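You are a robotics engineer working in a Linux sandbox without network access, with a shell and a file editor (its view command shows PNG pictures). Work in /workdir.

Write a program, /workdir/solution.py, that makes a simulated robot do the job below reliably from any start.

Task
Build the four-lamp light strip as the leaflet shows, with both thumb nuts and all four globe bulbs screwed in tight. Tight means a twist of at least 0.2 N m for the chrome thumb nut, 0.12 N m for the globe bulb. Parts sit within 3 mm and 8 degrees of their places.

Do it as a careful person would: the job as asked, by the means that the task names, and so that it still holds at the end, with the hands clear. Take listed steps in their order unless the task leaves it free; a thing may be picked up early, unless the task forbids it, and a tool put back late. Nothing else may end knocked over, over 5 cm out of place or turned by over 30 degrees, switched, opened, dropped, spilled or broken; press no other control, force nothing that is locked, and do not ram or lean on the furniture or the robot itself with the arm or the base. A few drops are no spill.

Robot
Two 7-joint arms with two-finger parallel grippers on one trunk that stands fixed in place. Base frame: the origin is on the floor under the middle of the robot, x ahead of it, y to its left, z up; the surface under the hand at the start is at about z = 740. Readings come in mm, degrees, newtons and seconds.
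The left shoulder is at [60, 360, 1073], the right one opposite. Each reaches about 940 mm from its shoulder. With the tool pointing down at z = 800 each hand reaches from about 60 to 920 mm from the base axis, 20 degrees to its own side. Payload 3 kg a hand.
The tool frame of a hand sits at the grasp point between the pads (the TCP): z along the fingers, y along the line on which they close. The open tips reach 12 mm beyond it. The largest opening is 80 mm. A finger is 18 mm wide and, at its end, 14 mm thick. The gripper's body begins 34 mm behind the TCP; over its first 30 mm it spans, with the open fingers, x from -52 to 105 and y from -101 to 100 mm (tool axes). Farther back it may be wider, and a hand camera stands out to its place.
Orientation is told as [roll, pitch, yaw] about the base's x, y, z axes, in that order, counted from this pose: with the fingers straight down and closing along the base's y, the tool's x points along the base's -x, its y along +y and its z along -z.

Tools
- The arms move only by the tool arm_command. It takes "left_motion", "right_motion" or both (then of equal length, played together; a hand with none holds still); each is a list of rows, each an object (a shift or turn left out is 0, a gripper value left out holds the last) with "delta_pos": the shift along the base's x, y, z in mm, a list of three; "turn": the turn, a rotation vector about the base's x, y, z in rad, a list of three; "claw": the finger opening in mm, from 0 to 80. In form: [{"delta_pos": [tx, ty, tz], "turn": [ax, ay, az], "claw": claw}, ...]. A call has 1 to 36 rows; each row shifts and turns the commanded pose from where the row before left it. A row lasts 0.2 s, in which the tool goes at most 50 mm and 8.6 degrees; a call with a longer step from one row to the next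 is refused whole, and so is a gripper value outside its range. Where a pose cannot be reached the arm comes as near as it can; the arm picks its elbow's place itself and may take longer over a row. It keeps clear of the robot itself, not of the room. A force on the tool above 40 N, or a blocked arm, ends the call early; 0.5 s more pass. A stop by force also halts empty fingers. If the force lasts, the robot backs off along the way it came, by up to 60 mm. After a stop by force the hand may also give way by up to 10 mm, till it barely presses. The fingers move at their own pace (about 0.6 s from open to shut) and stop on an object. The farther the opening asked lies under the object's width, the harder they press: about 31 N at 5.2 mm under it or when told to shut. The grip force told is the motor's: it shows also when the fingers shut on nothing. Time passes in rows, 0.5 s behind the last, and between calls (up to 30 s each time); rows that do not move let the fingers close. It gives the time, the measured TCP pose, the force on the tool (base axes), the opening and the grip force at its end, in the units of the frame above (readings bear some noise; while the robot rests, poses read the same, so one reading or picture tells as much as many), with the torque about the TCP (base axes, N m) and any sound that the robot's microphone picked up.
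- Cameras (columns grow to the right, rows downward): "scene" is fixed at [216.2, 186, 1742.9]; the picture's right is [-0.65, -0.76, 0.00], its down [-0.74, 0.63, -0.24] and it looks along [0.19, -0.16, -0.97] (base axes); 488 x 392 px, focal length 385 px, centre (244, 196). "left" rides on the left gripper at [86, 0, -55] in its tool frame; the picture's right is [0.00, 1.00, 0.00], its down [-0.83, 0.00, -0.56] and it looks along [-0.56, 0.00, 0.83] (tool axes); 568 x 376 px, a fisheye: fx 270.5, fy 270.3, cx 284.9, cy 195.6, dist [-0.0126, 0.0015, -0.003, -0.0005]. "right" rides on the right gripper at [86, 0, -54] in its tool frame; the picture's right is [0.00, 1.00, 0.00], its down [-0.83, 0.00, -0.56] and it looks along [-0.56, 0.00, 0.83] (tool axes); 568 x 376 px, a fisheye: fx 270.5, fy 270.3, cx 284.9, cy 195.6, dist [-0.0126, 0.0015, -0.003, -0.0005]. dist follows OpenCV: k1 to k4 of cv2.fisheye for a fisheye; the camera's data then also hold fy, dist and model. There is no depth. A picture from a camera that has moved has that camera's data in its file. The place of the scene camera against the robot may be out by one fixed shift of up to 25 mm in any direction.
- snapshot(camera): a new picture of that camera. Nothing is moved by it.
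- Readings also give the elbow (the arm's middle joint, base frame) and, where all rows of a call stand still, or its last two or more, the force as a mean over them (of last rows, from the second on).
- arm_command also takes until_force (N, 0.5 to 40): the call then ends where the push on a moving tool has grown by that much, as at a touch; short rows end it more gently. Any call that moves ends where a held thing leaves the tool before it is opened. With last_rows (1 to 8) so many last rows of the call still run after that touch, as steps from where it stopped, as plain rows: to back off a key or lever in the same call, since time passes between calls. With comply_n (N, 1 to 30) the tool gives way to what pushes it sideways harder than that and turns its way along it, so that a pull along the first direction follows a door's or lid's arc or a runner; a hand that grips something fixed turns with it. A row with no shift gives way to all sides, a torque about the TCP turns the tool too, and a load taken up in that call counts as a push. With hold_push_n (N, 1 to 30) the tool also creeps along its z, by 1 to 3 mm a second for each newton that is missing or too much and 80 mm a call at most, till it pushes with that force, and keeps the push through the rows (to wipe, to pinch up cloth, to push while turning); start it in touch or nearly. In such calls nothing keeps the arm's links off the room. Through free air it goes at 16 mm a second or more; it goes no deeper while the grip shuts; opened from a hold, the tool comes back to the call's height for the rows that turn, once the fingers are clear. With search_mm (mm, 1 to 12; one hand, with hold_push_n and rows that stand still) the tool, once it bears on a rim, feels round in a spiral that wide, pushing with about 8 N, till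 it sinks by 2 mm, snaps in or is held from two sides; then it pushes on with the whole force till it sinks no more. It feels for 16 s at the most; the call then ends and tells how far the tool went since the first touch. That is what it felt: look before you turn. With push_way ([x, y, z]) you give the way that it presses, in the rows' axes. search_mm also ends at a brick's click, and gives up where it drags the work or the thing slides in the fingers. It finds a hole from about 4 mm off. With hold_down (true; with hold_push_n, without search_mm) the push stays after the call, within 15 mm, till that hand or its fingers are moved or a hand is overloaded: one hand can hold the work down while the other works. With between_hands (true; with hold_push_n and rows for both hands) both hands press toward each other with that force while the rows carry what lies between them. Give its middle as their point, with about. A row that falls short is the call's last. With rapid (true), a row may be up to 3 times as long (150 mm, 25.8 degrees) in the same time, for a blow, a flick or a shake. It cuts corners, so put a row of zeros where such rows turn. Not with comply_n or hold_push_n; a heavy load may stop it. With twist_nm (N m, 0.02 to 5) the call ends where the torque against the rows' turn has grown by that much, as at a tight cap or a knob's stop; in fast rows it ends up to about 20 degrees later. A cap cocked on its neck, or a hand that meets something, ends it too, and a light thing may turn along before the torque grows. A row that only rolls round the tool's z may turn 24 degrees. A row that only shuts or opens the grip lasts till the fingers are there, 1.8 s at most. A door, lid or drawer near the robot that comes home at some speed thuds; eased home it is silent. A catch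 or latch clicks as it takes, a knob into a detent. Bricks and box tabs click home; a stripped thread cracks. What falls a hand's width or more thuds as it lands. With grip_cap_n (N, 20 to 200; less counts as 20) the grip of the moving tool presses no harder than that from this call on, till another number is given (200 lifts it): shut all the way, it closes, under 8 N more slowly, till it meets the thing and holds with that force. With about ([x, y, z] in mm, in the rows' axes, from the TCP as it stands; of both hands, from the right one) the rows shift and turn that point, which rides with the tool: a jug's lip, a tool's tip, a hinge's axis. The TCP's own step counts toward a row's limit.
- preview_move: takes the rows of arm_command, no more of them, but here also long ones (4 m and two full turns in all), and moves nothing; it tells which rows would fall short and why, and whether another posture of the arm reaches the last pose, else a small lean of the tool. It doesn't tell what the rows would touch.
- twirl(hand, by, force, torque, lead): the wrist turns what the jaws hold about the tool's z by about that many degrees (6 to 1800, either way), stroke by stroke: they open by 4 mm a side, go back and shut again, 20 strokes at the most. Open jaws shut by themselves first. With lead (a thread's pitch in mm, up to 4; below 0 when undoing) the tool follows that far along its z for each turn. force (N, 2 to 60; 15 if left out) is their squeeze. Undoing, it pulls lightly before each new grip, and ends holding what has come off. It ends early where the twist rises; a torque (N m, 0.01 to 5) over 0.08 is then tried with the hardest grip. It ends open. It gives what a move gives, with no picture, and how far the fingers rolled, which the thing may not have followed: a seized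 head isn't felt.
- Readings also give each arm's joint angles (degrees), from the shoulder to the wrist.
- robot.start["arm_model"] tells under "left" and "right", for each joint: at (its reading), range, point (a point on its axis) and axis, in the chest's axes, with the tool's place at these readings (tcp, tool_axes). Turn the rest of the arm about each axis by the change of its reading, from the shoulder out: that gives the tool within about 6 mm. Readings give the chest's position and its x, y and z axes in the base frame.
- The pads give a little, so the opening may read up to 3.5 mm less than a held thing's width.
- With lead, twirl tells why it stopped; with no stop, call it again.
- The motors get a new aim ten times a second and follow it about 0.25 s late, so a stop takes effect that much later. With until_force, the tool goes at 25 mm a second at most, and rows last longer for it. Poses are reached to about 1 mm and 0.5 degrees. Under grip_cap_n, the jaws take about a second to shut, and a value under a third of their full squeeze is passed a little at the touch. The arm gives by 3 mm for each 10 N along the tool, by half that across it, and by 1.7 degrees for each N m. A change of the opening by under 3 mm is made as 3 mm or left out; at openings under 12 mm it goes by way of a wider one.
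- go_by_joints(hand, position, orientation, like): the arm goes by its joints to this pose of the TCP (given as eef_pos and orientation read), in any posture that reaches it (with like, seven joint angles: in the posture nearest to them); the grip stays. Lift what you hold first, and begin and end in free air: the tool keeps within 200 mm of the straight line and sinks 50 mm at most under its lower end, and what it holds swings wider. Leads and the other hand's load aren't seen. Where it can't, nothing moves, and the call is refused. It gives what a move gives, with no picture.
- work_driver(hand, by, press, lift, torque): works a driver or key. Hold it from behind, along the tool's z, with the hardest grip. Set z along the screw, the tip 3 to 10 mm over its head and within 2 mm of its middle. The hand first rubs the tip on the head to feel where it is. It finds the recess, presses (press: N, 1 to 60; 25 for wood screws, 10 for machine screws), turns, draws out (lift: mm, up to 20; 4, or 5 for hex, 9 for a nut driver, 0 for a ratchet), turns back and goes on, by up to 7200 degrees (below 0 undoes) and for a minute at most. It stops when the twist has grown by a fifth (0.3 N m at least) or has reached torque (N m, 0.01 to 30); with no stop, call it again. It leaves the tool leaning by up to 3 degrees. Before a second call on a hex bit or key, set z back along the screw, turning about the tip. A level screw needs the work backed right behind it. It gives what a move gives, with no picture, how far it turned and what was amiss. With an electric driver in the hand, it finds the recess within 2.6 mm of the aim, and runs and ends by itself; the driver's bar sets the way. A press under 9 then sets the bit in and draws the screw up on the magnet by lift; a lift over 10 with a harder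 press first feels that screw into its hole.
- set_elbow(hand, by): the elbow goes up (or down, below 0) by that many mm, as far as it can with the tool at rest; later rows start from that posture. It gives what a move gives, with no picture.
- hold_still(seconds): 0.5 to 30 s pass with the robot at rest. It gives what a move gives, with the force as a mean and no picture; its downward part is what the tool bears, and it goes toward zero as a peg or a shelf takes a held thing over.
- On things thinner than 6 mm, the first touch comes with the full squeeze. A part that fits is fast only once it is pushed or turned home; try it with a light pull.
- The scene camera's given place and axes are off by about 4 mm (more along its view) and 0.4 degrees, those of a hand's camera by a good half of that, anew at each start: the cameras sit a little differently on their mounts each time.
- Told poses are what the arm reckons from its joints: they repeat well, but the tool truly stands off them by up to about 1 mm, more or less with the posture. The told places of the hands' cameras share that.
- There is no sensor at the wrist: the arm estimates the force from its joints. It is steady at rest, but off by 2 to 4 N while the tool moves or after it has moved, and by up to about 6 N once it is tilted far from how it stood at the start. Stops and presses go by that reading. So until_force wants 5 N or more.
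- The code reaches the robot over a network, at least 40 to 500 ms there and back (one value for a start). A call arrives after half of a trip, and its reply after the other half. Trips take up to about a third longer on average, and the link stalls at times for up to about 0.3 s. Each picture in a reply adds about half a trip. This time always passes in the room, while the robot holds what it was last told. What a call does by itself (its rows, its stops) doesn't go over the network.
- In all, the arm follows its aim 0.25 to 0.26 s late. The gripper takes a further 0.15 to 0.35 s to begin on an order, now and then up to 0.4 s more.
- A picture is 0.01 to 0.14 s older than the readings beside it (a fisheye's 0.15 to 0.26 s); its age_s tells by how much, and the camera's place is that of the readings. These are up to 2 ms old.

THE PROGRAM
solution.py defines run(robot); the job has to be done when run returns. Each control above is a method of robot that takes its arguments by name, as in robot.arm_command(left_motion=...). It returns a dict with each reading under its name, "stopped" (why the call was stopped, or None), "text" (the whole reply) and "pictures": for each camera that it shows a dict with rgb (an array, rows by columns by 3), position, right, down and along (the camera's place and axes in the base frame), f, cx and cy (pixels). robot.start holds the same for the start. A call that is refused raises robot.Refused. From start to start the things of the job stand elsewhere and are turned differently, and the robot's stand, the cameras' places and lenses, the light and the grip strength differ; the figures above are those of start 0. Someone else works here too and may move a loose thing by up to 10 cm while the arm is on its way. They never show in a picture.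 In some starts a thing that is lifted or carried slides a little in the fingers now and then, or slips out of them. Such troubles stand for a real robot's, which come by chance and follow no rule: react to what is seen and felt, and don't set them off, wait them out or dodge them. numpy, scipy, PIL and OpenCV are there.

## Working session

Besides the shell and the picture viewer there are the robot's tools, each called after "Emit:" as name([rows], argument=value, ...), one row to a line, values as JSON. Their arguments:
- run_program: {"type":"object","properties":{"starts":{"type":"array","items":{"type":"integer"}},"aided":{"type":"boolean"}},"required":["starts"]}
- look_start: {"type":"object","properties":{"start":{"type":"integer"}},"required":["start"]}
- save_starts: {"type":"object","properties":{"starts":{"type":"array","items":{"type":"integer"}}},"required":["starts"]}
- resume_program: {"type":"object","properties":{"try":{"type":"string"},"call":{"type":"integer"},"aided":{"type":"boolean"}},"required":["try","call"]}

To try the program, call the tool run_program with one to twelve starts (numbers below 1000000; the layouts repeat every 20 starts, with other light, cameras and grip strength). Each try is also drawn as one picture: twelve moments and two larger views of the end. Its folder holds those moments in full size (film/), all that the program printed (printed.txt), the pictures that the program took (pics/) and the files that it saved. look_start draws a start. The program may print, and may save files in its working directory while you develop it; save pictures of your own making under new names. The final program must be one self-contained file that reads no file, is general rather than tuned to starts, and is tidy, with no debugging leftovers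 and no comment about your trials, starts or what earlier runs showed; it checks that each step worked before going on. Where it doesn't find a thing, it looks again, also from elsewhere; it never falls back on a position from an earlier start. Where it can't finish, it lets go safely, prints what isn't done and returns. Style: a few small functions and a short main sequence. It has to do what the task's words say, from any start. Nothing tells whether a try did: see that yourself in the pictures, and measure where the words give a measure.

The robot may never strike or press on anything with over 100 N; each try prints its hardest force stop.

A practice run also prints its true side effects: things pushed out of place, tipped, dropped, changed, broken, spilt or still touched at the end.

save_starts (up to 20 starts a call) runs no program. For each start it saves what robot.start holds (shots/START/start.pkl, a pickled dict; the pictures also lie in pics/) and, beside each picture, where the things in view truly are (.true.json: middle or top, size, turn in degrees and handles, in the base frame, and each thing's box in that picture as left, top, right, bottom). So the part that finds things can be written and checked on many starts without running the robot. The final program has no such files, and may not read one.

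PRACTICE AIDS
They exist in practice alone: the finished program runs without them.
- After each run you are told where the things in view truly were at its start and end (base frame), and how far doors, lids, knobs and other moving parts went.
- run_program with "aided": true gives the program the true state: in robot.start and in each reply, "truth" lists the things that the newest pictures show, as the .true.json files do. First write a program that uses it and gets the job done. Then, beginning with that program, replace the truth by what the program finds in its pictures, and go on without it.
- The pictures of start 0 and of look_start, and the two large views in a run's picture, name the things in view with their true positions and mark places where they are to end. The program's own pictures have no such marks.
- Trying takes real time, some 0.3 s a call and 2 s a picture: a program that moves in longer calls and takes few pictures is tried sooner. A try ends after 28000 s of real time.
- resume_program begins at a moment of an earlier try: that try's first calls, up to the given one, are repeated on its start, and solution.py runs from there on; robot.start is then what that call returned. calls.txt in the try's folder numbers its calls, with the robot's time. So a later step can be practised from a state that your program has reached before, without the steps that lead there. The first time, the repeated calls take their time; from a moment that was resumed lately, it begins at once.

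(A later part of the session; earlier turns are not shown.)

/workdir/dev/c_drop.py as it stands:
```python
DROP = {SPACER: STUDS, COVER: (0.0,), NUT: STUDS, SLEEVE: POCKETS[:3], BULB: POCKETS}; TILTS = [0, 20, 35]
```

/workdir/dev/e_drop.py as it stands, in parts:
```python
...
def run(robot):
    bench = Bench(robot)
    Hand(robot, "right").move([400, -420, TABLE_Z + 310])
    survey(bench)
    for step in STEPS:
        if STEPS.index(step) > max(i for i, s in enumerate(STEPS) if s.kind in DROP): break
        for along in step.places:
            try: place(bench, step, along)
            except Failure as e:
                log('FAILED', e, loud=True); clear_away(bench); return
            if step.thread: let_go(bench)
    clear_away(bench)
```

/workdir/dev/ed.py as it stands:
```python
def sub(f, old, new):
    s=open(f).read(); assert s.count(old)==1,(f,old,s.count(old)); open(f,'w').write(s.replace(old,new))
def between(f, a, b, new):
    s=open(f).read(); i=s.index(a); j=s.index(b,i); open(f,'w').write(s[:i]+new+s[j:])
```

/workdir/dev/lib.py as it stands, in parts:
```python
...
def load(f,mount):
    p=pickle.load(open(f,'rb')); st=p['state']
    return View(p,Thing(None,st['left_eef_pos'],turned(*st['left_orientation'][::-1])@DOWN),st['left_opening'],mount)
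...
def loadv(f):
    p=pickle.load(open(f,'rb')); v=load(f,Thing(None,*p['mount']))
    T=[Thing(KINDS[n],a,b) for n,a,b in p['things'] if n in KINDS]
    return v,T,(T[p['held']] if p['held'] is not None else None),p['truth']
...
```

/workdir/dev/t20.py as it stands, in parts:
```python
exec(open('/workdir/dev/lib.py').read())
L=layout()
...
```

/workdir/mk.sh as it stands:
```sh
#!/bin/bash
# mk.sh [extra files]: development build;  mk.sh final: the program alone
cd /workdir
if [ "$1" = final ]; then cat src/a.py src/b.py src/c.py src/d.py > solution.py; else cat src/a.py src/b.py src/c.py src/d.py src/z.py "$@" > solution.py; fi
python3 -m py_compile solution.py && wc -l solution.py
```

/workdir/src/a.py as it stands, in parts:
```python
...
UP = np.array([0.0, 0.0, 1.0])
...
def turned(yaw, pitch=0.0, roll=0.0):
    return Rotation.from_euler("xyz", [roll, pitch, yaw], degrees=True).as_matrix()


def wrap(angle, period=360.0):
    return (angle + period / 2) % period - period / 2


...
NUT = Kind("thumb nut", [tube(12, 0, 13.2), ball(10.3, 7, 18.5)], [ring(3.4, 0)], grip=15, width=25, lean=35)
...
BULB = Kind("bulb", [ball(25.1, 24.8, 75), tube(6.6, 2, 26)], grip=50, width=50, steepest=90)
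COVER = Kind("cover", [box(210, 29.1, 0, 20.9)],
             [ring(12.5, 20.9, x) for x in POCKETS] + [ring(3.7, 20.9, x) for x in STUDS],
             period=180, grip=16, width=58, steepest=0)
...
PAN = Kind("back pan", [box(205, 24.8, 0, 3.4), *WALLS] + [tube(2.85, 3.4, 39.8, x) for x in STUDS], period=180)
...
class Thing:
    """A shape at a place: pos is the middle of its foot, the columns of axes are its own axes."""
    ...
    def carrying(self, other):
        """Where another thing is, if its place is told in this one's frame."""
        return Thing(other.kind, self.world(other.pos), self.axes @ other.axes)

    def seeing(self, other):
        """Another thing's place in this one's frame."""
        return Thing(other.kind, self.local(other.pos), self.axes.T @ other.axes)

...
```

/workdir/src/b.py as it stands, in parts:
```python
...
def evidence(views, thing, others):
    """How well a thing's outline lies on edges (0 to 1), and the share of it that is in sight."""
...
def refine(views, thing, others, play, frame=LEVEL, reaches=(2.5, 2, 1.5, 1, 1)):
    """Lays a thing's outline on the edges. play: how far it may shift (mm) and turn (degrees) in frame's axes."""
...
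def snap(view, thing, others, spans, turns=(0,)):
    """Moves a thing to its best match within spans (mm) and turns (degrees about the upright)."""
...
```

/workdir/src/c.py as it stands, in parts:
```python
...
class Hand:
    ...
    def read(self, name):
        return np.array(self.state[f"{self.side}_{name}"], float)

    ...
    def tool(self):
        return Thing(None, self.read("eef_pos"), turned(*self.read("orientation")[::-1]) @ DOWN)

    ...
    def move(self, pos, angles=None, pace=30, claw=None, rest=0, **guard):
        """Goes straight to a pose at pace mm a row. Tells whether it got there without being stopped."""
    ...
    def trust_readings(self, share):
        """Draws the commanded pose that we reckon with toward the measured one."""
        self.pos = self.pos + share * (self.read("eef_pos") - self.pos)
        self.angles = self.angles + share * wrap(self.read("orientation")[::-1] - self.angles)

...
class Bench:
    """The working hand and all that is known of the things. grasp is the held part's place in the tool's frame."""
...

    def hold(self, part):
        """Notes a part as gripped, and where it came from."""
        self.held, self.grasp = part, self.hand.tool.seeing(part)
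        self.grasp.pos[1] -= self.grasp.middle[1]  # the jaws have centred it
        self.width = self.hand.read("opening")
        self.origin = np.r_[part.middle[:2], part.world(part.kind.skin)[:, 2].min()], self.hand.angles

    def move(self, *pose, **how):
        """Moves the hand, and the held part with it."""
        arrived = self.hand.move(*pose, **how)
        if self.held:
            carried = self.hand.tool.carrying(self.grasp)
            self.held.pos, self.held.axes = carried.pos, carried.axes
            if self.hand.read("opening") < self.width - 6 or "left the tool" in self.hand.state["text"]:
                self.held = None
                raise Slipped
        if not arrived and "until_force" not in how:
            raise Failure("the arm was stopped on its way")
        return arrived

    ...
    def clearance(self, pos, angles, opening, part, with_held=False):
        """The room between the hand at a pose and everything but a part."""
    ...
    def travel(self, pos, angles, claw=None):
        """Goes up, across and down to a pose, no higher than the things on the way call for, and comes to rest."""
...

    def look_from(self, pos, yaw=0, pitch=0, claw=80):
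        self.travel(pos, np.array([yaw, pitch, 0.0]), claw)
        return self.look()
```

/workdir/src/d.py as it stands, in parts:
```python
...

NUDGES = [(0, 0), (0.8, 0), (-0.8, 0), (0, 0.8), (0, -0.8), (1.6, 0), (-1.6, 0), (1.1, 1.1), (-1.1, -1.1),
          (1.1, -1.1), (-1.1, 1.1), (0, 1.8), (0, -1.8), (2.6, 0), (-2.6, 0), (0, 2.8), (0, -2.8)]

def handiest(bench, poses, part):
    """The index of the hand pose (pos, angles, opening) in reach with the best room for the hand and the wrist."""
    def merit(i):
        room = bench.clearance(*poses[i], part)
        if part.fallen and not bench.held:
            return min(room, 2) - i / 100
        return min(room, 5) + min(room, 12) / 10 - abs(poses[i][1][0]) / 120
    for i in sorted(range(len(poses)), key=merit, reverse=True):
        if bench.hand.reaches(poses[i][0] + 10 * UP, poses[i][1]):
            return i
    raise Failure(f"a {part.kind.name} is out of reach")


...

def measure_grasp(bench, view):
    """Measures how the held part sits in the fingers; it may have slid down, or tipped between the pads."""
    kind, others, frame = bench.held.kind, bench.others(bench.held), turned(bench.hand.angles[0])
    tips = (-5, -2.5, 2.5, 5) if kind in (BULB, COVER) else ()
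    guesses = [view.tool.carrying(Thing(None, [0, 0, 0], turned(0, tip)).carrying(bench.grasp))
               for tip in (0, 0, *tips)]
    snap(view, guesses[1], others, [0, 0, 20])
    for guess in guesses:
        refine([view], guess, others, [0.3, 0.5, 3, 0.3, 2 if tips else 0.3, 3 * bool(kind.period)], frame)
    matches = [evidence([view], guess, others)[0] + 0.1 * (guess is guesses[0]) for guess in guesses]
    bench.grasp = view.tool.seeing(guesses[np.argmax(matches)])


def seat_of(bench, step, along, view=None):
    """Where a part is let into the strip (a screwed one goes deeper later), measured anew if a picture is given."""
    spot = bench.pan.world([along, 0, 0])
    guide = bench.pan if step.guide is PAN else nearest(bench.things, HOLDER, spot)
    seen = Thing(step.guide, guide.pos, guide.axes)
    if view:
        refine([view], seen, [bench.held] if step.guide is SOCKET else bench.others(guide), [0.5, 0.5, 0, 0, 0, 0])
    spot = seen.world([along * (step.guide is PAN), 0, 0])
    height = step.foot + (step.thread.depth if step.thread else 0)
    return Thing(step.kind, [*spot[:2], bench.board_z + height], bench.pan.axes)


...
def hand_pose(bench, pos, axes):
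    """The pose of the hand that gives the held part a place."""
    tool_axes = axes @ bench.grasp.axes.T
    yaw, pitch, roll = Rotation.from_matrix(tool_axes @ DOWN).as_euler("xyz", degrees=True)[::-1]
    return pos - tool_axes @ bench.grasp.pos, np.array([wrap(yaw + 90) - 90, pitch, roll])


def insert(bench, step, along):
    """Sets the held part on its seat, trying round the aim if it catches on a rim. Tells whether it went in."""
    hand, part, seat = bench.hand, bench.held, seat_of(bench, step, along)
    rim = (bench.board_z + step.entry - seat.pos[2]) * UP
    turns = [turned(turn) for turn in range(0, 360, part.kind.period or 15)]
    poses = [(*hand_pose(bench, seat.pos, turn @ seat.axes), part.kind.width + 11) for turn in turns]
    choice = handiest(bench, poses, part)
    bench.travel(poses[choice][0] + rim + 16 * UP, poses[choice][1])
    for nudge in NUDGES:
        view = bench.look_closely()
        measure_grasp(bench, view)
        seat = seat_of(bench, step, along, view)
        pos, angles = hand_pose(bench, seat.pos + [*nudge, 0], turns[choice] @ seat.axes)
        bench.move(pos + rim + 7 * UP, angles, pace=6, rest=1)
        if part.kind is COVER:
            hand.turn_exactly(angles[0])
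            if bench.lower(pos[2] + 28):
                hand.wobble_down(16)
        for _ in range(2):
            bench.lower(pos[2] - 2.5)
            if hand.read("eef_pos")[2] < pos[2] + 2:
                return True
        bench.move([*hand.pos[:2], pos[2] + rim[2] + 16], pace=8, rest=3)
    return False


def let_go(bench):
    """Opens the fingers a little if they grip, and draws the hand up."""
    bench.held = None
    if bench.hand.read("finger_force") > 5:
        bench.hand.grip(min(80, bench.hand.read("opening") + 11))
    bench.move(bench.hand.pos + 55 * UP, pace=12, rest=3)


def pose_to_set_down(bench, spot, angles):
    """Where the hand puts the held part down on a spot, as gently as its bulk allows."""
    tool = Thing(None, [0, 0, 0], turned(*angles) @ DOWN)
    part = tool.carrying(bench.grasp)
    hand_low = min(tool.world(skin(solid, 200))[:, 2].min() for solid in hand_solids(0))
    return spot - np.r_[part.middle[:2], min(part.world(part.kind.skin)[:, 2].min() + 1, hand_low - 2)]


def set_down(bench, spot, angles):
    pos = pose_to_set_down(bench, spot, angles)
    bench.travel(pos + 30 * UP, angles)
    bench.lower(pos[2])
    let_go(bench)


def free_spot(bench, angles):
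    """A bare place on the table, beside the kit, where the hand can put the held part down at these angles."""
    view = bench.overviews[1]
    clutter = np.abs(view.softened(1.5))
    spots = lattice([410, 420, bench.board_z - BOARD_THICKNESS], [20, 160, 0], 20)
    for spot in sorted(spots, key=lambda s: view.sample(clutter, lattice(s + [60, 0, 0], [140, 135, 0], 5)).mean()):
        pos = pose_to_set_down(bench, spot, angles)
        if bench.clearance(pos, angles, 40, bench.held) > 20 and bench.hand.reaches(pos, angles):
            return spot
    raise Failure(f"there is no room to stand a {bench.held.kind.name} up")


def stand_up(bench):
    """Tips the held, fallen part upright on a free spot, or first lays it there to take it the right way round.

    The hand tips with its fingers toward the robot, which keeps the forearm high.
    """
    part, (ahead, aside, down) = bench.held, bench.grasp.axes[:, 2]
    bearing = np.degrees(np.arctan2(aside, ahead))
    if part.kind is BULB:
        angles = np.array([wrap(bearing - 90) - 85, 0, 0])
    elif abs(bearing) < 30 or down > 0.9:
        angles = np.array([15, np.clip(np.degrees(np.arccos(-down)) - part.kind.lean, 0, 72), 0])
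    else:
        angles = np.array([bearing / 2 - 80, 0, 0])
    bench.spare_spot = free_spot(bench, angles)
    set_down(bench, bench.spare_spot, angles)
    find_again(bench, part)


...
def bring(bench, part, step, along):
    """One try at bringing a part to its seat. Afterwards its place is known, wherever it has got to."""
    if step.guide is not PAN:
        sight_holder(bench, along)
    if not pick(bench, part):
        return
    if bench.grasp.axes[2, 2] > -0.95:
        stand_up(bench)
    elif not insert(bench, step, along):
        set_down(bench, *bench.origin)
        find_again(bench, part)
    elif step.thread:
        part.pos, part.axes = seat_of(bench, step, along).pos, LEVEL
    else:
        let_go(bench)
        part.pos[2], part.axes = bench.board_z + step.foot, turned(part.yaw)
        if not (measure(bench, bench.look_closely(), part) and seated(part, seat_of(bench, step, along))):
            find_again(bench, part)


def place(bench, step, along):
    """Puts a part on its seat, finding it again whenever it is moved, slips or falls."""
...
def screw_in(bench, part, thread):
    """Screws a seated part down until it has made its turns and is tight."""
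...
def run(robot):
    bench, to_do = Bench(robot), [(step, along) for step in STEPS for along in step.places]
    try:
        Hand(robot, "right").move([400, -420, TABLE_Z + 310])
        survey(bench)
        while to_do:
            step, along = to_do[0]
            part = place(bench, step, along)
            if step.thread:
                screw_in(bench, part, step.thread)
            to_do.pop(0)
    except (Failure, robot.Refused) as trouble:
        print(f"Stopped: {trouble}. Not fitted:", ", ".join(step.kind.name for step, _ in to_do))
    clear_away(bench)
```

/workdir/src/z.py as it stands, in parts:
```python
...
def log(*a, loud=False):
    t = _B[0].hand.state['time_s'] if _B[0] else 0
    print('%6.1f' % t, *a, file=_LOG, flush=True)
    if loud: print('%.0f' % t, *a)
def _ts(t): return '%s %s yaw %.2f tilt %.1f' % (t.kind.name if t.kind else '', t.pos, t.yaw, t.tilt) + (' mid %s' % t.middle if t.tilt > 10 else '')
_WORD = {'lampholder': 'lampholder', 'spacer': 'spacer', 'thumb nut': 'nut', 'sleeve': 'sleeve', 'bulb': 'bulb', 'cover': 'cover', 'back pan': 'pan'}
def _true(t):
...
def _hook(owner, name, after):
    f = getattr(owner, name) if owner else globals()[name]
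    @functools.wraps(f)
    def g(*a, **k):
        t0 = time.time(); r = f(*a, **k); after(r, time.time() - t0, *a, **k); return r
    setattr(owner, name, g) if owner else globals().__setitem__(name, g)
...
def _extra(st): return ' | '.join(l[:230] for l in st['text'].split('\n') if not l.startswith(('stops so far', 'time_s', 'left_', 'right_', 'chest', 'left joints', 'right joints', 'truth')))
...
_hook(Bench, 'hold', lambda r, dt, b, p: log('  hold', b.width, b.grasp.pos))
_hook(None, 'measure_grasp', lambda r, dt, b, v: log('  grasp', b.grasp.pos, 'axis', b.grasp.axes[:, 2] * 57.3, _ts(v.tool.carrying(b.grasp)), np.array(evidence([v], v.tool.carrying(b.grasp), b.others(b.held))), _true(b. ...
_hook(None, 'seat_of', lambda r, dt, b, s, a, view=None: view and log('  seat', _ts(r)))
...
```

```bash
cd /workdir; cp -r src src_026; python3 - <<'E'
exec(open('dev/ed.py').read())
between('src/c.py','    def hold(self, part):','    def move(self, *pose','''    def hold(self, part):
        """Notes a part as gripped, and where it came from. The jaws have centred it and set it square to them."""
        grasp = self.hand.tool.seeing(part)
        axis = grasp.axes[:, 2]
        square = axis * ([1, 0, 1] if abs(axis[1]) < 0.7 else [0, 1, 0])
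        axes = Rotation.align_vectors([square], [axis])[0].as_matrix() @ grasp.axes
        self.grasp = Thing(part.kind, grasp.middle * [1, 0, 1] - part.kind.height / 2 * axes[:, 2], axes)
        self.held, self.origin, self.width = part, self.hand.tool.carrying(self.grasp), self.hand.read("opening")

''')
sub('src/c.py','''    def look_from(self, pos,''','''    def unwind(self):
        """Takes up the first posture again if the shoulder has wound round. Tells whether it had to."""
        hand, joints = self.hand, self.hand.read("joint angles")
        wound = abs(joints[0] - joints[2]) > 90
        if wound:
            self.travel(self.pan.pos + 240 * UP, np.zeros(3))
            hand.state = self.robot.go_by_joints(hand=hand.side, position=hand.pos.tolist(), orientation=[0, 0, 0],
                                                 like=list(self.robot.start[f"{hand.side}_joint angles"]))
            hand.trust_readings(1)
        return wound

    def look_from(self, pos,''')
between('src/d.py','NUDGES = [','def handiest','''NUDGES = [(0, 0), (0.7, 0), (-0.7, 0), (0, 0.7), (0, -0.7), (1.1, 1.1), (-1.1, -1.1), (1.1, -1.1), (-1.1, 1.1),
          (2, 0), (-2, 0), (0, 2), (0, -2)]


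''')
sub('src/d.py','''        return min(room, 5) + min(room, 12) / 10 - abs(poses[i][1][0]) / 120
''','''        swing = abs(yaw - bench.hand.angles[0]) * part.kind.radius * bool(bench.held)
        return min(room, 5) + min(room, 12) / 10 - abs(yaw) / 120 - swing / 20000
''')
sub('src/d.py','''        room = bench.clearance(*poses[i], part)
''','''        room, yaw = bench.clearance(*poses[i], part), poses[i][1][0]
''')
between('src/d.py','def measure_grasp','def seat_of','''def measure_grasp(bench, view):
    """Measures how the held part sits in the fingers; it may have slid down, or tipped between the pads."""
    kind, others, frame = bench.held.kind, bench.others(bench.held), turned(bench.hand.angles[0])
    slid, fits = view.tool.carrying(bench.grasp), []
    snap(view, slid, others, [0, 0, 20])
    for grasp, tip in product((bench.grasp, view.tool.seeing(slid)), (0, -3, 3, -6, 6, -10, 10)):
        guess = view.tool.carrying(Thing(None, [0, 0, 0], turned(0, tip)).carrying(grasp))
        tipping = 2 if tip or kind in (BULB, COVER) else 0.3
        refine([view], guess, others, [0.3, 0.5, 3, 0.3, tipping, 3 * bool(kind.period)], frame)
        fits.append((evidence([view], guess, others)[0] + 0.08 * (tip == 0) + 0.08 * (grasp is bench.grasp), guess))
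    bench.grasp = view.tool.seeing(max(fits, key=lambda fit: fit[0])[1])


''')
sub('src/d.py','np.array([wrap(yaw + 90) - 90, pitch, roll])','np.array([wrap(yaw + 70) - 70, pitch, roll])')
sub('src/d.py','''    bench.travel(poses[choice][0] + rim + 16 * UP, poses[choice][1])
''','''    hover = poses[choice][0] + rim + 16 * UP, poses[choice][1]
    bench.travel(*hover)
    if bench.unwind():
        bench.travel(*hover)
''')
sub('src/d.py','''        bench.move(pos + rim + 7 * UP, angles, pace=6, rest=1)
''','''        if abs(angles[1]) > 14:
            break
        bench.move(pos + rim + 7 * UP, angles, pace=6, rest=1)
''')
sub('src/d.py','''def set_down(bench, spot, angles):
    pos = pose_to_set_down(bench, spot, angles)
    bench.travel''','''def set_down(bench, pos, angles):
    bench.travel''')
sub('src/d.py','''def free_spot(bench, angles):''','''def put_back(bench):
    set_down(bench, *hand_pose(bench, bench.origin.pos - UP, bench.origin.axes))


def free_spot(bench, angles):''')
sub('src/d.py','set_down(bench, bench.spare_spot, angles)\n    find','set_down(bench, pose_to_set_down(bench, bench.spare_spot, angles), angles)\n    find')
s=open('src/d.py').read().replace('set_down(bench, *bench.origin)','put_back(bench)'); open('src/d.py','w').write(s)
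sub('src/d.py','''    if step.guide is not PAN:
        sight_holder''','''    bench.unwind()
    if step.guide is not PAN:
        sight_holder''')
open('src/z.py','a').write("_hook(Bench, 'unwind', lambda r, dt, b: r and log('UNWOUND', b.hand.read('joint angles'), b.hand.read('eef_pos'), _extra(b.hand.state), loud=True))\n_hook(None, 'put_back', lambda r, dt, b: log('PUT BACK', loud=True))\n")
E
./mk.sh
cat > dev/t21.py <<'E'
exec(open('/workdir/dev/lib.py').read())
import types
src=open('/workdir/src/d.py').read(); new=src[src.index('def measure_grasp'):src.index('def seat_of')]
src=open('/workdir/src_026/d.py').read(); old=src[src.index('def measure_grasp'):src.index('def seat_of')].replace('measure_grasp','old_grasp')
exec(new); exec(old)
for r in sys.argv[1:]:
    for f in sorted(glob.glob(f'runs/{r}/v*.pkl'))[:104]:
        v,T,h,truth=loadv(f)
        if h is None or (r=='026_start3' and f[-7:-4]>'066'): continue
        out=[]
        for fn in (old_grasp,measure_grasp):
            b=types.SimpleNamespace(held=h,others=lambda t:[o for o in T if o is not t],grasp=v.tool.seeing(h),hand=types.SimpleNamespace(angles=[v.tool.yaw-180]))
            fn(b,v); g=v.tool.carrying(b.grasp); out.append(g)
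        w={'thumb nut':'nut'}.get(h.kind.name,h.kind.name)
        t=min([o for o in truth if w in o['name']],key=lambda o:np.linalg.norm(np.array(o['centre'])-h.middle))
        d=np.linalg.norm(out[0].pos-out[1].pos)
        print(r,f[-7:-4],h.kind.name,'same' if d<0.15 else 'DIFF %.2f'%d,'tilt %.1f %.1f true'%(out[0].tilt,out[1].tilt),t['tilt'],'' if d<0.15 else (out[0].middle,out[1].middle,t['centre']),flush=True)
E
(python3 dev/t21.py 022_start0 022_start15 026_start3 > /tmp/a.txt & python3 dev/t21.py 022_start1 022_start17 026_start2 > /tmp/b.txt; wait); cat /tmp/a.txt /tmp/b.txt | grep -c same; cat /tmp/a.txt /tmp/b.txt | grep -v "same.*true [01] " | cut -c1-200
```

```text
1086 solution.py
75
022_start0 082 bulb DIFF 5.18 tilt 1.0 5.0 true 1 (array([483.92, 206.57, 853.09]), array([485.14, 206.6 , 853.21]), [483.0, 207.0, 855.0])
022_start15 077 bulb DIFF 6.52 tilt 2.2 9.8 true 1 (array([ 484.87, -106.96,  850.81]), array([ 486.38, -106.85,  851.11]), [484.0, -107.0, 853.0])
026_start3 055 spacer same tilt 0.1 0.1 true 180 
026_start3 064 cover DIFF 1.47 tilt 6.1 8.3 true 9 (array([485.13,  49.85, 827.49]), array([484.76,  50.77, 826.84]), [485.0, 51.0, 828.0])
026_start3 065 cover same tilt 0.4 0.4 true 3 
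026_start3 066 cover same tilt 0.4 0.4 true 3 
022_start1 035 cover DIFF 0.32 tilt 3.4 3.3 true 3 (array([486.99,  47.39, 827.29]), array([486.98,  47.69, 827.25]), [486.0, 48.0, 828.0])
022_start1 083 bulb DIFF 0.41 tilt 1.1 1.6 true 0 (array([486.42, 205.63, 852.45]), array([486.55, 205.63, 852.41]), [485.0, 206.0, 855.0])
022_start17 038 thumb nut DIFF 2.59 tilt 0.3 10.2 true 1 (array([485.07, -55.93, 816.79]), array([484.15, -55.94, 816.55]), [485.0, -55.0, 818.0])
026_start2 054 cover same tilt 4.4 4.7 true 4 
026_start2 094 sleeve DIFF 1.16 tilt 0.1 3.2 true 4 (array([486.57,  -1.82, 828.14]), array([486.27,  -2.11, 828.55]), [486.0, -2.0, 829.0])
026_start2 095 sleeve DIFF 3.50 tilt 0.1 11.4 true 12 (array([487.12,  -2.21, 827.64]), array([486.19,  -2.89, 827.85]), [486.0, -3.0, 828.0])
026_start2 096 sleeve DIFF 3.70 tilt 0.0 11.2 true 12 (array([485.46,  -2.58, 828.02]), array([484.39,  -3.39, 828.55]), [484.0, -3.0, 829.0])
026_start2 097 sleeve DIFF 3.78 tilt 0.1 11.1 true 12 (array([486.62,  -1.36, 828.11]), array([485.46,  -2.22, 828.73]), [485.0, -2.0, 830.0])
026_start2 098 sleeve DIFF 3.80 tilt 0.1 11.1 true 11 (array([486.18,  -3.01, 828.5 ]), array([484.93,  -3.81, 829.06]), [485.0, -4.0, 830.0])
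026_start2 099 sleeve DIFF 3.85 tilt 0.2 11.1 true 11 (array([487.99,  -1.69, 828.12]), array([486.75,  -2.55, 828.9 ]), [486.0, -2.0, 829.0])
026_start2 100 sleeve DIFF 3.81 tilt 0.2 11.1 true 11 (array([485.7 ,  -1.72, 828.59]), array([484.46,  -2.57, 829.28]), [484.0, -2.0, 830.0])
026_start2 101 sleeve DIFF 3.76 tilt 0.2 10.9 true 11 (array([488.34,  -0.5 , 827.52]), array([487.14,  -1.35, 828.24]), [487.0, -1.0, 829.0])
026_start2 102 sleeve DIFF 3.91 tilt 0.2 11.0 true 11 (array([485.84,  -3.35, 828.66]), array([484.56,  -4.28, 829.5 ]), [484.0, -4.0, 830.0])
026_start2 103 sleeve DIFF 3.85 tilt 0.2 10.9 true 11 (array([488.31,  -3.13, 828.64]), array([486.99,  -3.97, 829.41]), [487.0, -4.0, 830.0])
```

```bash
cd /workdir; python3 - <<'E'
exec(open('dev/ed.py').read())
between('src/d.py','def measure_grasp','def seat_of','''def measure_grasp(bench, view, bumped):
    """Measures how the held part sits in the fingers; it may have slid down, or tipped between the pads."""
    kind, others, frame = bench.held.kind, bench.others(bench.held), turned(bench.hand.angles[0])
    most = 5 if kind is BULB else 10 * (bumped or kind is COVER)
    guesses = [view.tool.carrying(Thing(None, [0, 0, 0], turned(0, tip)).carrying(bench.grasp))
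               for tip in (0, *sorted(np.arange(-most, most + 1, 2.5), key=abs))]
    snap(view, guesses[1], others, [0, 0, 20])
    for guess in guesses:
        refine([view], guess, others, [0.3, 0.5, 3, 0.3, 2 if most else 0.3, 3 * bool(kind.period)], frame)
    matches = [evidence([view], guess, others)[0] + 0.1 * (guess is guesses[0]) for guess in guesses]
    bench.grasp = view.tool.seeing(guesses[np.argmax(matches)])


''')
sub('src/d.py','        measure_grasp(bench, view)\n','        measure_grasp(bench, view, bumped=any(nudge))\n')
sub('src/z.py',"_hook(None, 'measure_grasp', lambda r, dt, b, v:","_hook(None, 'measure_grasp', lambda r, dt, b, v, **k:")
sub('dev/t21.py','fn(b,v);',"fn(b,v,*([r=='026_start2' and f[-7:-4]>'093'] if fn is measure_grasp else []));")
E
(python3 dev/t21.py 022_start0 022_start15 026_start3 > /tmp/a.txt & python3 dev/t21.py 022_start1 022_start17 026_start2 > /tmp/b.txt; wait); cat /tmp/a.txt /tmp/b.txt | grep -c same; cat /tmp/a.txt /tmp/b.txt | grep -v "same.*true [01] " | cut -c1-200
echo 'DROP = {BULB: POCKETS}; TILTS = [0, 10, 20]' > dev/c_drop.py
python3 - <<'E'
exec(open('/workdir/dev/ed.py').read())
sub('/workdir/dev/e_drop.py','''            try: place(bench, step, along)
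''','''            try:
                part = place(bench, step, along)
                if step.kind is BULB: screw_in(bench, part, step.thread)
''')
sub('/workdir/dev/e_drop.py','if step.thread: let_go(bench)','if step.kind is NUT: let_go(bench)')
E
./mk.sh dev/c_drop.py dev/e_drop.py
```

```text
81
026_start3 055 spacer same tilt 0.1 0.1 true 180 
026_start3 064 cover DIFF 1.47 tilt 6.1 8.3 true 9 (array([485.13,  49.85, 827.49]), array([484.76,  50.77, 826.84]), [485.0, 51.0, 828.0])
026_start3 065 cover same tilt 0.4 0.4 true 3 
026_start3 066 cover same tilt 0.4 0.4 true 3 
022_start1 035 cover same tilt 3.4 3.4 true 3 
026_start2 054 cover same tilt 4.4 4.4 true 4 
026_start2 094 sleeve same tilt 0.1 2.4 true 4 
026_start2 095 sleeve DIFF 3.50 tilt 0.1 11.4 true 12 (array([487.12,  -2.21, 827.64]), array([486.19,  -2.89, 827.85]), [486.0, -3.0, 828.0])
026_start2 096 sleeve DIFF 3.70 tilt 0.0 11.2 true 12 (array([485.46,  -2.58, 828.02]), array([484.39,  -3.39, 828.55]), [484.0, -3.0, 829.0])
026_start2 097 sleeve DIFF 2.82 tilt 0.1 10.5 true 12 (array([486.62,  -1.36, 828.11]), array([486.08,  -1.78, 828.31]), [485.0, -2.0, 830.0])
026_start2 098 sleeve DIFF 3.80 tilt 0.1 11.1 true 11 (array([486.18,  -3.01, 828.5 ]), array([484.93,  -3.81, 829.06]), [485.0, -4.0, 830.0])
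026_start2 099 sleeve DIFF 3.85 tilt 0.2 11.1 true 11 (array([487.99,  -1.69, 828.12]), array([486.75,  -2.55, 828.9 ]), [486.0, -2.0, 829.0])
026_start2 100 sleeve DIFF 3.81 tilt 0.2 11.1 true 11 (array([485.7 ,  -1.72, 828.59]), array([484.46,  -2.57, 829.28]), [484.0, -2.0, 830.0])
026_start2 101 sleeve DIFF 3.76 tilt 0.2 10.9 true 11 (array([488.34,  -0.5 , 827.52]), array([487.14,  -1.35, 828.24]), [487.0, -1.0, 829.0])
026_start2 102 sleeve DIFF 3.91 tilt 0.2 11.0 true 11 (array([485.84,  -3.35, 828.66]), array([484.56,  -4.28, 829.5 ]), [484.0, -4.0, 830.0])
026_start2 103 sleeve DIFF 3.85 tilt 0.2 10.9 true 11 (array([488.31,  -3.13, 828.64]), array([486.99,  -3.97, 829.41]), [487.0, -4.0, 830.0])
1122 solution.py
```

Emit:
run_program(starts=[6,7], aided=true)

```text
start 6: the program crashed; ended at 206 s after 96 calls; force stops 0; side effects: lb socket is still touched; picture: runs/027_start6/film.png
truly, at the start (base frame, mm): porcelain lampholder middle [333.0, 220.0, 775.0], turned -90.0 degrees; brass lamp sleeve middle [397.0, 222.0, 764.0], turned -90.0 degrees; porcelain lampholder middle [333.0, 155.0, 775.0], turned -90.0 degrees; brass lamp sleeve middle [397.0, 155.0, 764.0], turned -90.0 degrees; porcelain lampholder middle [333.0, -55.0, 775.0], turned -90.0 degrees; brass lamp sleeve middle [397.0, -55.0, 764.0], turned -90.0 degrees; porcelain lampholder middle [333.0, -120.0, 775.0], turned -90.0 degrees; brass lamp sleeve middle [397.0, -122.0, 764.0], turned -90.0 degrees; black spacer middle [333.0, 85.0, 762.0], turned -90.0 degrees; black spacer middle [333.0, 15.0, 762.0], turned -90.0 degrees; chrome lamp cover middle [573.0, 50.0, 762.0], turned -90.0 degrees; chrome thumb nut middle [397.0, 85.0, 761.0], turned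 -90.0 degrees; chrome thumb nut middle [397.0, 15.0, 761.0], turned -90.0 degrees; globe bulb middle [335.0, 295.0, 789.0], turned -90.0 degrees; globe bulb middle [419.0, 295.0, 789.0], turned -90.0 degrees; globe bulb middle [335.0, -195.0, 789.0], turned -90.0 degrees
truly, at the end (base frame, mm): porcelain lampholder middle [485.0, 50.0, 979.0], turned -136.0 degrees; brass lamp sleeve middle [397.0, 222.0, 764.0], turned -90.0 degrees; porcelain lampholder middle [485.0, 102.0, 779.0], turned -90.0 degrees; brass lamp sleeve middle [397.0, 155.0, 764.0], turned -90.0 degrees; porcelain lampholder middle [485.0, -2.0, 779.0], turned -89.0 degrees; brass lamp sleeve middle [397.0, -55.0, 764.0], turned -90.0 degrees; porcelain lampholder middle [485.0, -108.0, 779.0], turned -179.0 degrees; brass lamp sleeve middle [397.0, -122.0, 764.0], turned -90.0 degrees; black spacer middle [333.0, 85.0, 762.0], turned -90.0 degrees; black spacer middle [333.0, 15.0, 762.0], turned -90.0 degrees; chrome lamp cover middle [573.0, 50.0, 762.0], turned -90.0 degrees; chrome thumb nut middle [397.0, 85.0, 761.0], turned -90.0 degrees; chrome thumb nut middle [397.0, 15.0, 761.0], turned -90.0 degrees; globe bulb middle [335.0, 295.0, 789.0], turned -90.0 degrees; globe bulb middle [419.0, 295.0, 789.0], turned -90.0 degrees; globe bulb middle [335.0, -195.0, 789.0], turned -90.0 degrees
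Traceback (most recent call last):
  File "solution.py", line 1117, in run
    part = place(bench, step, along)
  File "solution.py", line 1059, in g
    t0 = time.time(); r = f(*a, **k); after(r, time.time() - t0, *a, **k); return r
                          ~^^^^^^^^^
  File "solution.py", line 959, in place
    bring(bench, part, step, along)
    ~~~~~^^^^^^^^^^^^^^^^^^^^^^^^^^
  File "solution.py", line 942, in bring
    elif not insert(bench, step, along):
             ~~~~~~^^^^^^^^^^^^^^^^^^^^
  File "solution.py", line 1105, in insert
    return _insert(bench, step, along)
  File "solution.py", line 1059, in g
    t0 = time.time(); r = f(*a, **k); after(r, time.time() - t0, *a, **k); return r
                          ~^^^^^^^^^
  File "solution.py", line 850, in insert
    if bench.unwind():
       ~~~~~~~~~~~~^^
  File "solution.py", line 1059, in g
    t0 = time.time(); r = f(*a, **k); after(r, time.time() - t0, *a, **k); return r
                          ~^^^^^^^^^
  File "solution.py", line 626, in unwind
    hand.state = self.robot.go_by_joints(hand=hand.side, position=hand.pos.tolist(), orientation=[0, 0, 0],
                 ~~~~~~~~~~~~~~~~~~~~~~~^^^^^^^^^^^^^^^^^^^^^^^^^^^^^^^^^^^^^^^^^^^^^^^^^^^^^^^^^^^^^^^^^^^
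Refused: it found no way there; nothing moved

start 7: the program crashed; ended at 202 s after 97 calls; force stops 0; side effects: lb socket is still touched; picture: runs/027_start7/film.png
truly, at the start (base frame, mm): porcelain lampholder middle [333.0, 220.0, 775.0], turned -90.0 degrees; brass lamp sleeve middle [397.0, 222.0, 764.0], turned -90.0 degrees; porcelain lampholder middle [333.0, 155.0, 775.0], turned -90.0 degrees; brass lamp sleeve middle [397.0, 155.0, 764.0], turned -90.0 degrees; porcelain lampholder middle [333.0, -55.0, 775.0], turned -90.0 degrees; brass lamp sleeve middle [397.0, -55.0, 764.0], turned -90.0 degrees; porcelain lampholder middle [333.0, -120.0, 775.0], turned -90.0 degrees; brass lamp sleeve middle [397.0, -122.0, 764.0], turned -90.0 degrees; black spacer middle [333.0, 85.0, 762.0], turned -90.0 degrees; black spacer middle [333.0, 15.0, 762.0], turned -90.0 degrees; chrome lamp cover middle [573.0, 50.0, 762.0], turned -90.0 degrees; chrome thumb nut middle [397.0, 85.0, 761.0], turned -90.0 degrees; chrome thumb nut middle [397.0, 15.0, 761.0], turned -90.0 degrees; globe bulb middle [335.0, 295.0, 789.0], turned -90.0 degrees; globe bulb middle [419.0, 295.0, 789.0], turned -90.0 degrees; globe bulb middle [335.0, -195.0, 789.0], turned -90.0 degrees
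truly, at the end (base frame, mm): porcelain lampholder middle [486.0, 50.0, 979.0], turned -135.0 degrees; brass lamp sleeve middle [397.0, 222.0, 764.0], turned -90.0 degrees; porcelain lampholder middle [485.0, 103.0, 779.0], turned -89.0 degrees; brass lamp sleeve middle [397.0, 155.0, 764.0], turned -90.0 degrees; porcelain lampholder middle [485.0, -3.0, 779.0], turned -89.0 degrees; brass lamp sleeve middle [397.0, -55.0, 764.0], turned -90.0 degrees; porcelain lampholder middle [485.0, -108.0, 779.0], turned -179.0 degrees; brass lamp sleeve middle [397.0, -122.0, 764.0], turned -90.0 degrees; black spacer middle [333.0, 85.0, 762.0], turned -90.0 degrees; black spacer middle [333.0, 15.0, 762.0], turned -90.0 degrees; chrome lamp cover middle [573.0, 50.0, 762.0], turned -90.0 degrees; chrome thumb nut middle [397.0, 85.0, 761.0], turned -90.0 degrees; chrome thumb nut middle [397.0, 15.0, 761.0], turned -90.0 degrees; globe bulb middle [335.0, 295.0, 789.0], turned -90.0 degrees; globe bulb middle [419.0, 295.0, 789.0], turned -90.0 degrees; globe bulb middle [335.0, -195.0, 789.0], turned -90.0 degrees
Traceback (most recent call last):
  File "solution.py", line 1117, in run
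    part = place(bench, step, along)
  File "solution.py", line 1059, in g
    t0 = time.time(); r = f(*a, **k); after(r, time.time() - t0, *a, **k); return r
                          ~^^^^^^^^^
  File "solution.py", line 959, in place
    bring(bench, part, step, along)
    ~~~~~^^^^^^^^^^^^^^^^^^^^^^^^^^
  File "solution.py", line 942, in bring
    elif not insert(bench, step, along):
             ~~~~~~^^^^^^^^^^^^^^^^^^^^
  File "solution.py", line 1105, in insert
    return _insert(bench, step, along)
  File "solution.py", line 1059, in g
    t0 = time.time(); r = f(*a, **k); after(r, time.time() - t0, *a, **k); return r
                          ~^^^^^^^^^
  File "solution.py", line 850, in insert
    if bench.unwind():
       ~~~~~~~~~~~~^^
  File "solution.py", line 1059, in g
    t0 = time.time(); r = f(*a, **k); after(r, time.time() - t0, *a, **k); return r
                          ~^^^^^^^^^
  File "solution.py", line 626, in unwind
    hand.state = self.robot.go_by_joints(hand=hand.side, position=hand.pos.tolist(), orientation=[0, 0, 0],
                 ~~~~~~~~~~~~~~~~~~~~~~~^^^^^^^^^^^^^^^^^^^^^^^^^^^^^^^^^^^^^^^^^^^^^^^^^^^^^^^^^^^^^^^^^^^
Refused: it found no way there; nothing moved
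```

```bash
cd /workdir; python3 - <<'E'
import pickle,glob,numpy as np
np.set_printoptions(precision=0,suppress=True,linewidth=170)
for r in ['027_start6','022_start0']:
    S=[pickle.load(open(f,'rb'))['state'] for f in sorted(glob.glob(f'runs/{r}/v*.pkl'))]
    print(r,[int(s['left_joint angles'][0]-s['left_joint angles'][2]) for s in S])
    print([int(s['left_joint angles'][2]) for s in S])
E
tail -4 runs/027_start6/log.txt | cut -c1-200
cat > dev/e_unw.py <<'E'
def run(robot):
    b = Bench(robot); h = b.hand
    def show(t): print(t, h.read('joint angles'), 'elbow', h.read('elbow'), h.read('eef_pos'), h.read('orientation'), _extra(h.state)[:200])
    show('start')
    h.move([*h.pos[:2], 990]); h.move([485, 50, 990], [0, 0, 0]); show('up')
    home = [0.2, -5.4, 3.3, 121.4, 0.4, 64.0, 3.3]
    for pos, like in (([485, 50, 990], home), ([485, 50, 1100], home), ([580, 330, 1090], home), ([600, 200, 1000], [15, 25, 0, 110, 0, 45, 15]), ([580, 330, 1090], None)):
        try:
            h.state = robot.go_by_joints(hand='left', position=pos, orientation=[0, 0, 0], **({'like': like} if like else {})); h.trust_readings(1); show('went %s' % pos); break
        except robot.Refused as e: print(pos, e)
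    for by in (100, 100, -100):
        try: h.state = robot.set_elbow(hand='left', by=by); show('elbow %d' % by)
        except robot.Refused as e: print(by, e)
E
./mk.sh dev/e_unw.py
```

```text
027_start6 [5, 2, 9, 2, 10, 0, -23, -49, -4, 3, -5, -9, -20, -24, -19, -24, -7, 0, -33, -37, -39, -54]
[15, 8, 19, 15, 15, 17, 29, 42, 29, 25, 22, 24, 30, 29, 23, 26, 33, 29, 42, 44, 37, 42]
022_start0 [-1, -3, 4, -2, 10, -2, -28, -62, -10, -1, -9, -9, -12, -26, -30, -23, -29, -11, -22, -4, -16, -7, 1, 6, 2, -8, -15, -26, -33, -27, -14, -30, -29, -43, -23, -59, -59, -56, -49, -61, -58, -14, -4, -14, -4, 5, 3, 4, 22, 25, 14, 14, -2, 0, 7, -15, -17, 13, -10, -4, 4, 3, -10, -17, -7, -8, -15, 8, 12, 15, 9, -4, -5, -7, -1, 16, 24, 27, 15, -4, -82, -94, -171]
[18, 11, 21, 17, 15, 19, 32, 49, 32, 27, 24, 24, 26, 33, 32, 26, 29, 35, 36, 32, 42, 30, 25, 21, 23, 20, 22, 21, 25, 38, 30, 37, 37, 43, 30, 40, 40, 44, 40, 47, 45, 28, 23, 29, 20, 15, 10, 17, 14, 11, 12, 13, 16, 15, 10, 22, 23, 17, 32, 29, 22, 22, 14, 19, 13, 13, 17, 15, 23, 21, 15, 17, 8, 8, 16, 16, 20, 18, 16, 12, 55, 61, 97]
 174.4   measure True lampholder [332.97 220.15 751.06] yaw -0.16 tilt 0.0 [0.64 1.  ] TRUE [333.0, 220.0, 775.0] foot 752.0 yaw -90.0 tilt 0
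 178.8   lower 787.1 True [332.9 219.8 786.5] F [-0.2 -0.7 -1.4] 
 180.0   hold 22.3 [-0.09 -0.   35.54]
 180.0   handiest 0 (array([485.23, 207.25, 790.6 ]), array([-225.02,   -0.1 ,    0.  ]), 34) 16.5
1099 solution.py
```

Emit:
resume_program(try="026_start2", call=606)

```text
start 2: the program ran to its end; ended at 1250 s after 6 calls; force stops 0; side effects: none; picture: runs/028_start2/film.png
truly, at the start (base frame, mm): porcelain lampholder middle [333.0, 220.0, 775.0], turned -90.0 degrees; brass lamp sleeve middle [397.0, 222.0, 764.0], turned -90.0 degrees; porcelain lampholder middle [333.0, 155.0, 775.0], turned -90.0 degrees; brass lamp sleeve middle [397.0, 155.0, 764.0], turned -90.0 degrees; porcelain lampholder middle [333.0, -55.0, 775.0], turned -90.0 degrees; brass lamp sleeve middle [397.0, -55.0, 764.0], turned -90.0 degrees; porcelain lampholder middle [333.0, -120.0, 775.0], turned -90.0 degrees; brass lamp sleeve middle [397.0, -122.0, 764.0], turned -90.0 degrees; black spacer middle [333.0, 85.0, 762.0], turned -90.0 degrees; black spacer middle [333.0, 15.0, 762.0], turned -90.0 degrees; chrome lamp cover middle [573.0, 50.0, 762.0], turned -90.0 degrees; chrome thumb nut middle [397.0, 85.0, 761.0], turned -90.0 degrees; chrome thumb nut middle [397.0, 15.0, 761.0], turned -90.0 degrees; globe bulb middle [335.0, 295.0, 789.0], turned -90.0 degrees; globe bulb middle [419.0, 295.0, 789.0], turned -90.0 degrees; globe bulb middle [335.0, -195.0, 789.0], turned -90.0 degrees
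truly, at the end (base frame, mm): porcelain lampholder middle [484.0, 207.0, 779.0], turned 0.0 degrees; brass lamp sleeve middle [397.0, 222.0, 764.0], turned -90.0 degrees; porcelain lampholder middle [484.0, 102.0, 779.0], turned -90.0 degrees; brass lamp sleeve middle [484.0, 102.0, 791.0], turned -68.0 degrees; porcelain lampholder middle [485.0, -3.0, 779.0], turned -90.0 degrees; brass lamp sleeve middle [485.0, -4.0, 791.0], turned -99.0 degrees; porcelain lampholder middle [485.0, -108.0, 779.0], turned -180.0 degrees; brass lamp sleeve middle [397.0, -122.0, 764.0], turned -90.0 degrees; black spacer middle [485.0, 154.0, 766.0], turned -91.0 degrees; black spacer middle [485.0, -56.0, 766.0], turned -53.0 degrees; chrome lamp cover middle [484.0, 49.0, 768.0], turned 90.0 degrees; chrome thumb nut middle [485.0, 155.0, 794.0], turned -107.0 degrees; chrome thumb nut middle [485.0, -55.0, 794.0], turned -85.0 degrees; globe bulb middle [335.0, 295.0, 789.0], turned -90.0 degrees; globe bulb middle [419.0, 295.0, 789.0], turned -90.0 degrees; globe bulb middle [335.0, -195.0, 789.0], turned -90.0 degrees
start [ 138.6  -41.1 -110.   133.7  -57.9   46.9   99.5] elbow [ 283.   452.9 1291.9] [483.9 102.6 855. ] [ 0.  -0.1 29.2] 
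up [133.4 -41.7 -89.4 125.1 -47.1  65.3  68.8] elbow [ 264.   455.1 1309.9] [485.5  49.9 990. ] [0.3 0.3 0.1] 
went [485, 50, 990] [ 43.3   2.1  -7.3 128.8   0.3  49.2  36. ] elbow [ 134.8  303.  1386. ] [485.4  50.1 990. ] [0.1 0.  0.1] 
elbow 100 [ 43.4   2.1  -7.3 128.8   0.2  49.1  36. ] elbow [ 134.9  303.8 1386.3] [485.4  50.1 990.2] [ 0.1 -0.1  0.1] left hand out of reach, approached as far as the arm can: row 1
elbow 100 [ 43.4   2.1  -7.3 128.8   0.2  49.1  36. ] elbow [ 134.9  303.8 1386.3] [485.4  50.1 990.2] [ 0.1 -0.1  0.1] left hand out of reach, approached as far as the arm can: row 1
elbow -100 [118.8  47.5 -92.3 124.9  52.1  68.6   0.5] elbow [  21.   118.  1289.1] [485.4  49.9 990.3] [ 0.1 -0.1  0.1]
```

```bash
cd /workdir; for r in 026_start2 026_start3 027_start6 027_start7; do grep handiest runs/$r/log.txt | head -8 | cut -c1-130; echo; done; python3 - <<'E'
import pickle,glob,numpy as np
for r in ['022_start0']:
    S=[pickle.load(open(f,'rb'))['state'] for f in sorted(glob.glob(f'runs/{r}/v*.pkl'))]
    print([(int(s['left_orientation'][2]),int(s['left_joint angles'][6])) for s in S])
E
```

```text
  63.2   handiest 10 (array([333.54, -55.46, 786.94]), array([-30.,   0.,   0.]), 41) 13.5
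  86.3   handiest 3 (array([484.96,  -3.12, 790.1 ]), array([-29.76,   0.  ,   0.3 ]), 34) 16.0
 100.7   handiest 10 (array([333.79, 154.69, 786.94]), array([-30.,   0.,   0.]), 41) 13.3
 114.3   handiest 3 (array([485.72, 101.88, 790.3 ]), array([-29.65,   0.  ,  -0.1 ]), 34) 15.7
 128.4   handiest 9 (array([ 333.71, -120.45,  786.94]), array([-45.,   0.,   0.]), 41) 12.2
 142.3   handiest 3 (array([ 485.47, -108.15,  790.5 ]), array([-134.78,   -0.1 ,    0.  ]), 34) 16.5
 157.4   handiest 15 (array([334.2 , 219.81, 786.94]), array([45.,  0.,  0.]), 41) 12.3
 175.4   handiest 0 (array([485.8 , 207.03, 790.3 ]), array([-224.96,    0.  ,    0.1 ]), 34) 16.3

  63.5   handiest 10 (array([332.6 , -55.22, 787.02]), array([-30.,   0.,   0.]), 41) 13.5
  86.0   handiest 3 (array([484.03,  -2.54, 791.2 ]), array([-29.49,   0.1 ,   0.1 ]), 34) 16.4
  99.2   handiest 10 (array([332.53, 154.66, 787.02]), array([-30.,   0.,   0.]), 41) 13.3
 112.0   handiest 0 (array([484.08, 102.29, 790.4 ]), array([-29.82,  -0.1 ,   0.  ]), 34) 15.6
 125.5   handiest 9 (array([ 332.87, -119.93,  787.02]), array([-45.,   0.,   0.]), 41) 12.2
 138.4   handiest 2 (array([ 484.07, -107.98,  790.5 ]), array([-134.9,   -0.1,    0. ]), 34) 16.5
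 152.6   handiest 15 (array([333.15, 219.47, 787.02]), array([45.,  0.,  0.]), 41) 12.4
 169.6   handiest 1 (array([484.19, 206.67, 790.6 ]), array([-225.04,    0.1 ,   -0.1 ]), 34) 16.5

  66.3   handiest 10 (array([332.98, -54.85, 787.06]), array([-30.,   0.,   0.]), 41) 13.5
  90.1   handiest 3 (array([484.86,  -2.63, 790.9 ]), array([-29.61,  -0.1 ,   0.  ]), 34) 16.1
 104.3   handiest 10 (array([333.58, 155.21, 787.06]), array([-30.,   0.,   0.]), 41) 13.3
 118.3   handiest 0 (array([484.76, 102.6 , 790.8 ]), array([-29.64,  -0.1 ,   0.  ]), 34) 15.9
 132.6   handiest 9 (array([ 333.14, -119.37,  787.06]), array([-45.,   0.,   0.]), 41) 12.1
 146.4   handiest 2 (array([ 485.  , -107.98,  790.9 ]), array([-134.54,   -0.1 ,    0.  ]), 34) 16.8
 161.9   handiest 15 (array([333.8 , 219.72, 787.06]), array([45.,  0.,  0.]), 41) 12.3
 180.0   handiest 0 (array([485.23, 207.25, 790.6 ]), array([-225.02,   -0.1 ,    0.  ]), 34) 16.5

  66.5   handiest 10 (array([333.51, -54.97, 786.98]), array([-30.,   0.,   0.]), 41) 13.4
  89.1   handiest 3 (array([485.36,  -3.28, 790.9 ]), array([-29.69,   0.  ,   0.  ]), 34) 15.9
 103.1   handiest 10 (array([333.88, 154.65, 786.98]), array([-30.,   0.,   0.]), 41) 13.2
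 116.4   handiest 0 (array([485.07, 102.07, 790.9 ]), array([-29.76,   0.  ,   0.  ]), 34) 16.1
 130.2   handiest 9 (array([ 333.4 , -119.76,  786.98]), array([-45.,   0.,   0.]), 41) 12.1
 143.5   handiest 2 (array([ 484.94, -108.15,  790.7 ]), array([-135.06,    0.3 ,   -0.  ]), 34) 16.7
 159.3   handiest 15 (array([333.92, 219.38, 786.98]), array([45.,  0.,  0.]), 41) 12.3
 176.6   handiest 0 (array([485.18, 206.88, 790.5 ]), array([-225.15,   -0.2 ,    0.  ]), 34) 16.5

[(0, 35), (0, 15), (0, 45), (0, 29), (0, 75), (0, 42), (-90, -42), (-180, -127), (-30, 38), (-30, 43), (-29, 26), (-28, 27), (-28, 25), (-29, -1), (-29, 12), (-29, 18), (-29, 15), (-45, 32), (0, 50), (0, 61), (-89, -5), (29, 93), (29, 99), (30, 91), (30, 90), (44, 63), (44, 68), (45, 79), (45, 72), (0, 66), (0, 75), (-44, 22), (-45, 21), (0, 52), (0, 70), (-44, 3), (-44, 2), (-90, -33), (-90, -30), (-90, -26), (-90, -26), (30, 89), (29, 93), (0, 62), (-30, 15), (-30, 21), (0, 31), (0, 48), (30, 88), (30, 89), (30, 77), (30, 76), (0, 37), (30, 63), (30, 69), (-30, 11), (-30, 9), (0, 56), (-74, -1), (-74, 0), (-30, 29), (-30, 28), (0, 22), (-74, -52), (-74, -41), (-30, -5), (-30, -6), (0, 48), (-30, 37), (-30, 38), (0, 46), (0, 37), (-30, -21), (-30, -19), (0, 35), (0, 55), (0, 72), (0, 74), (0, 56), (0, 23), (0, -19), (0, -19), (0, -25)]
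```

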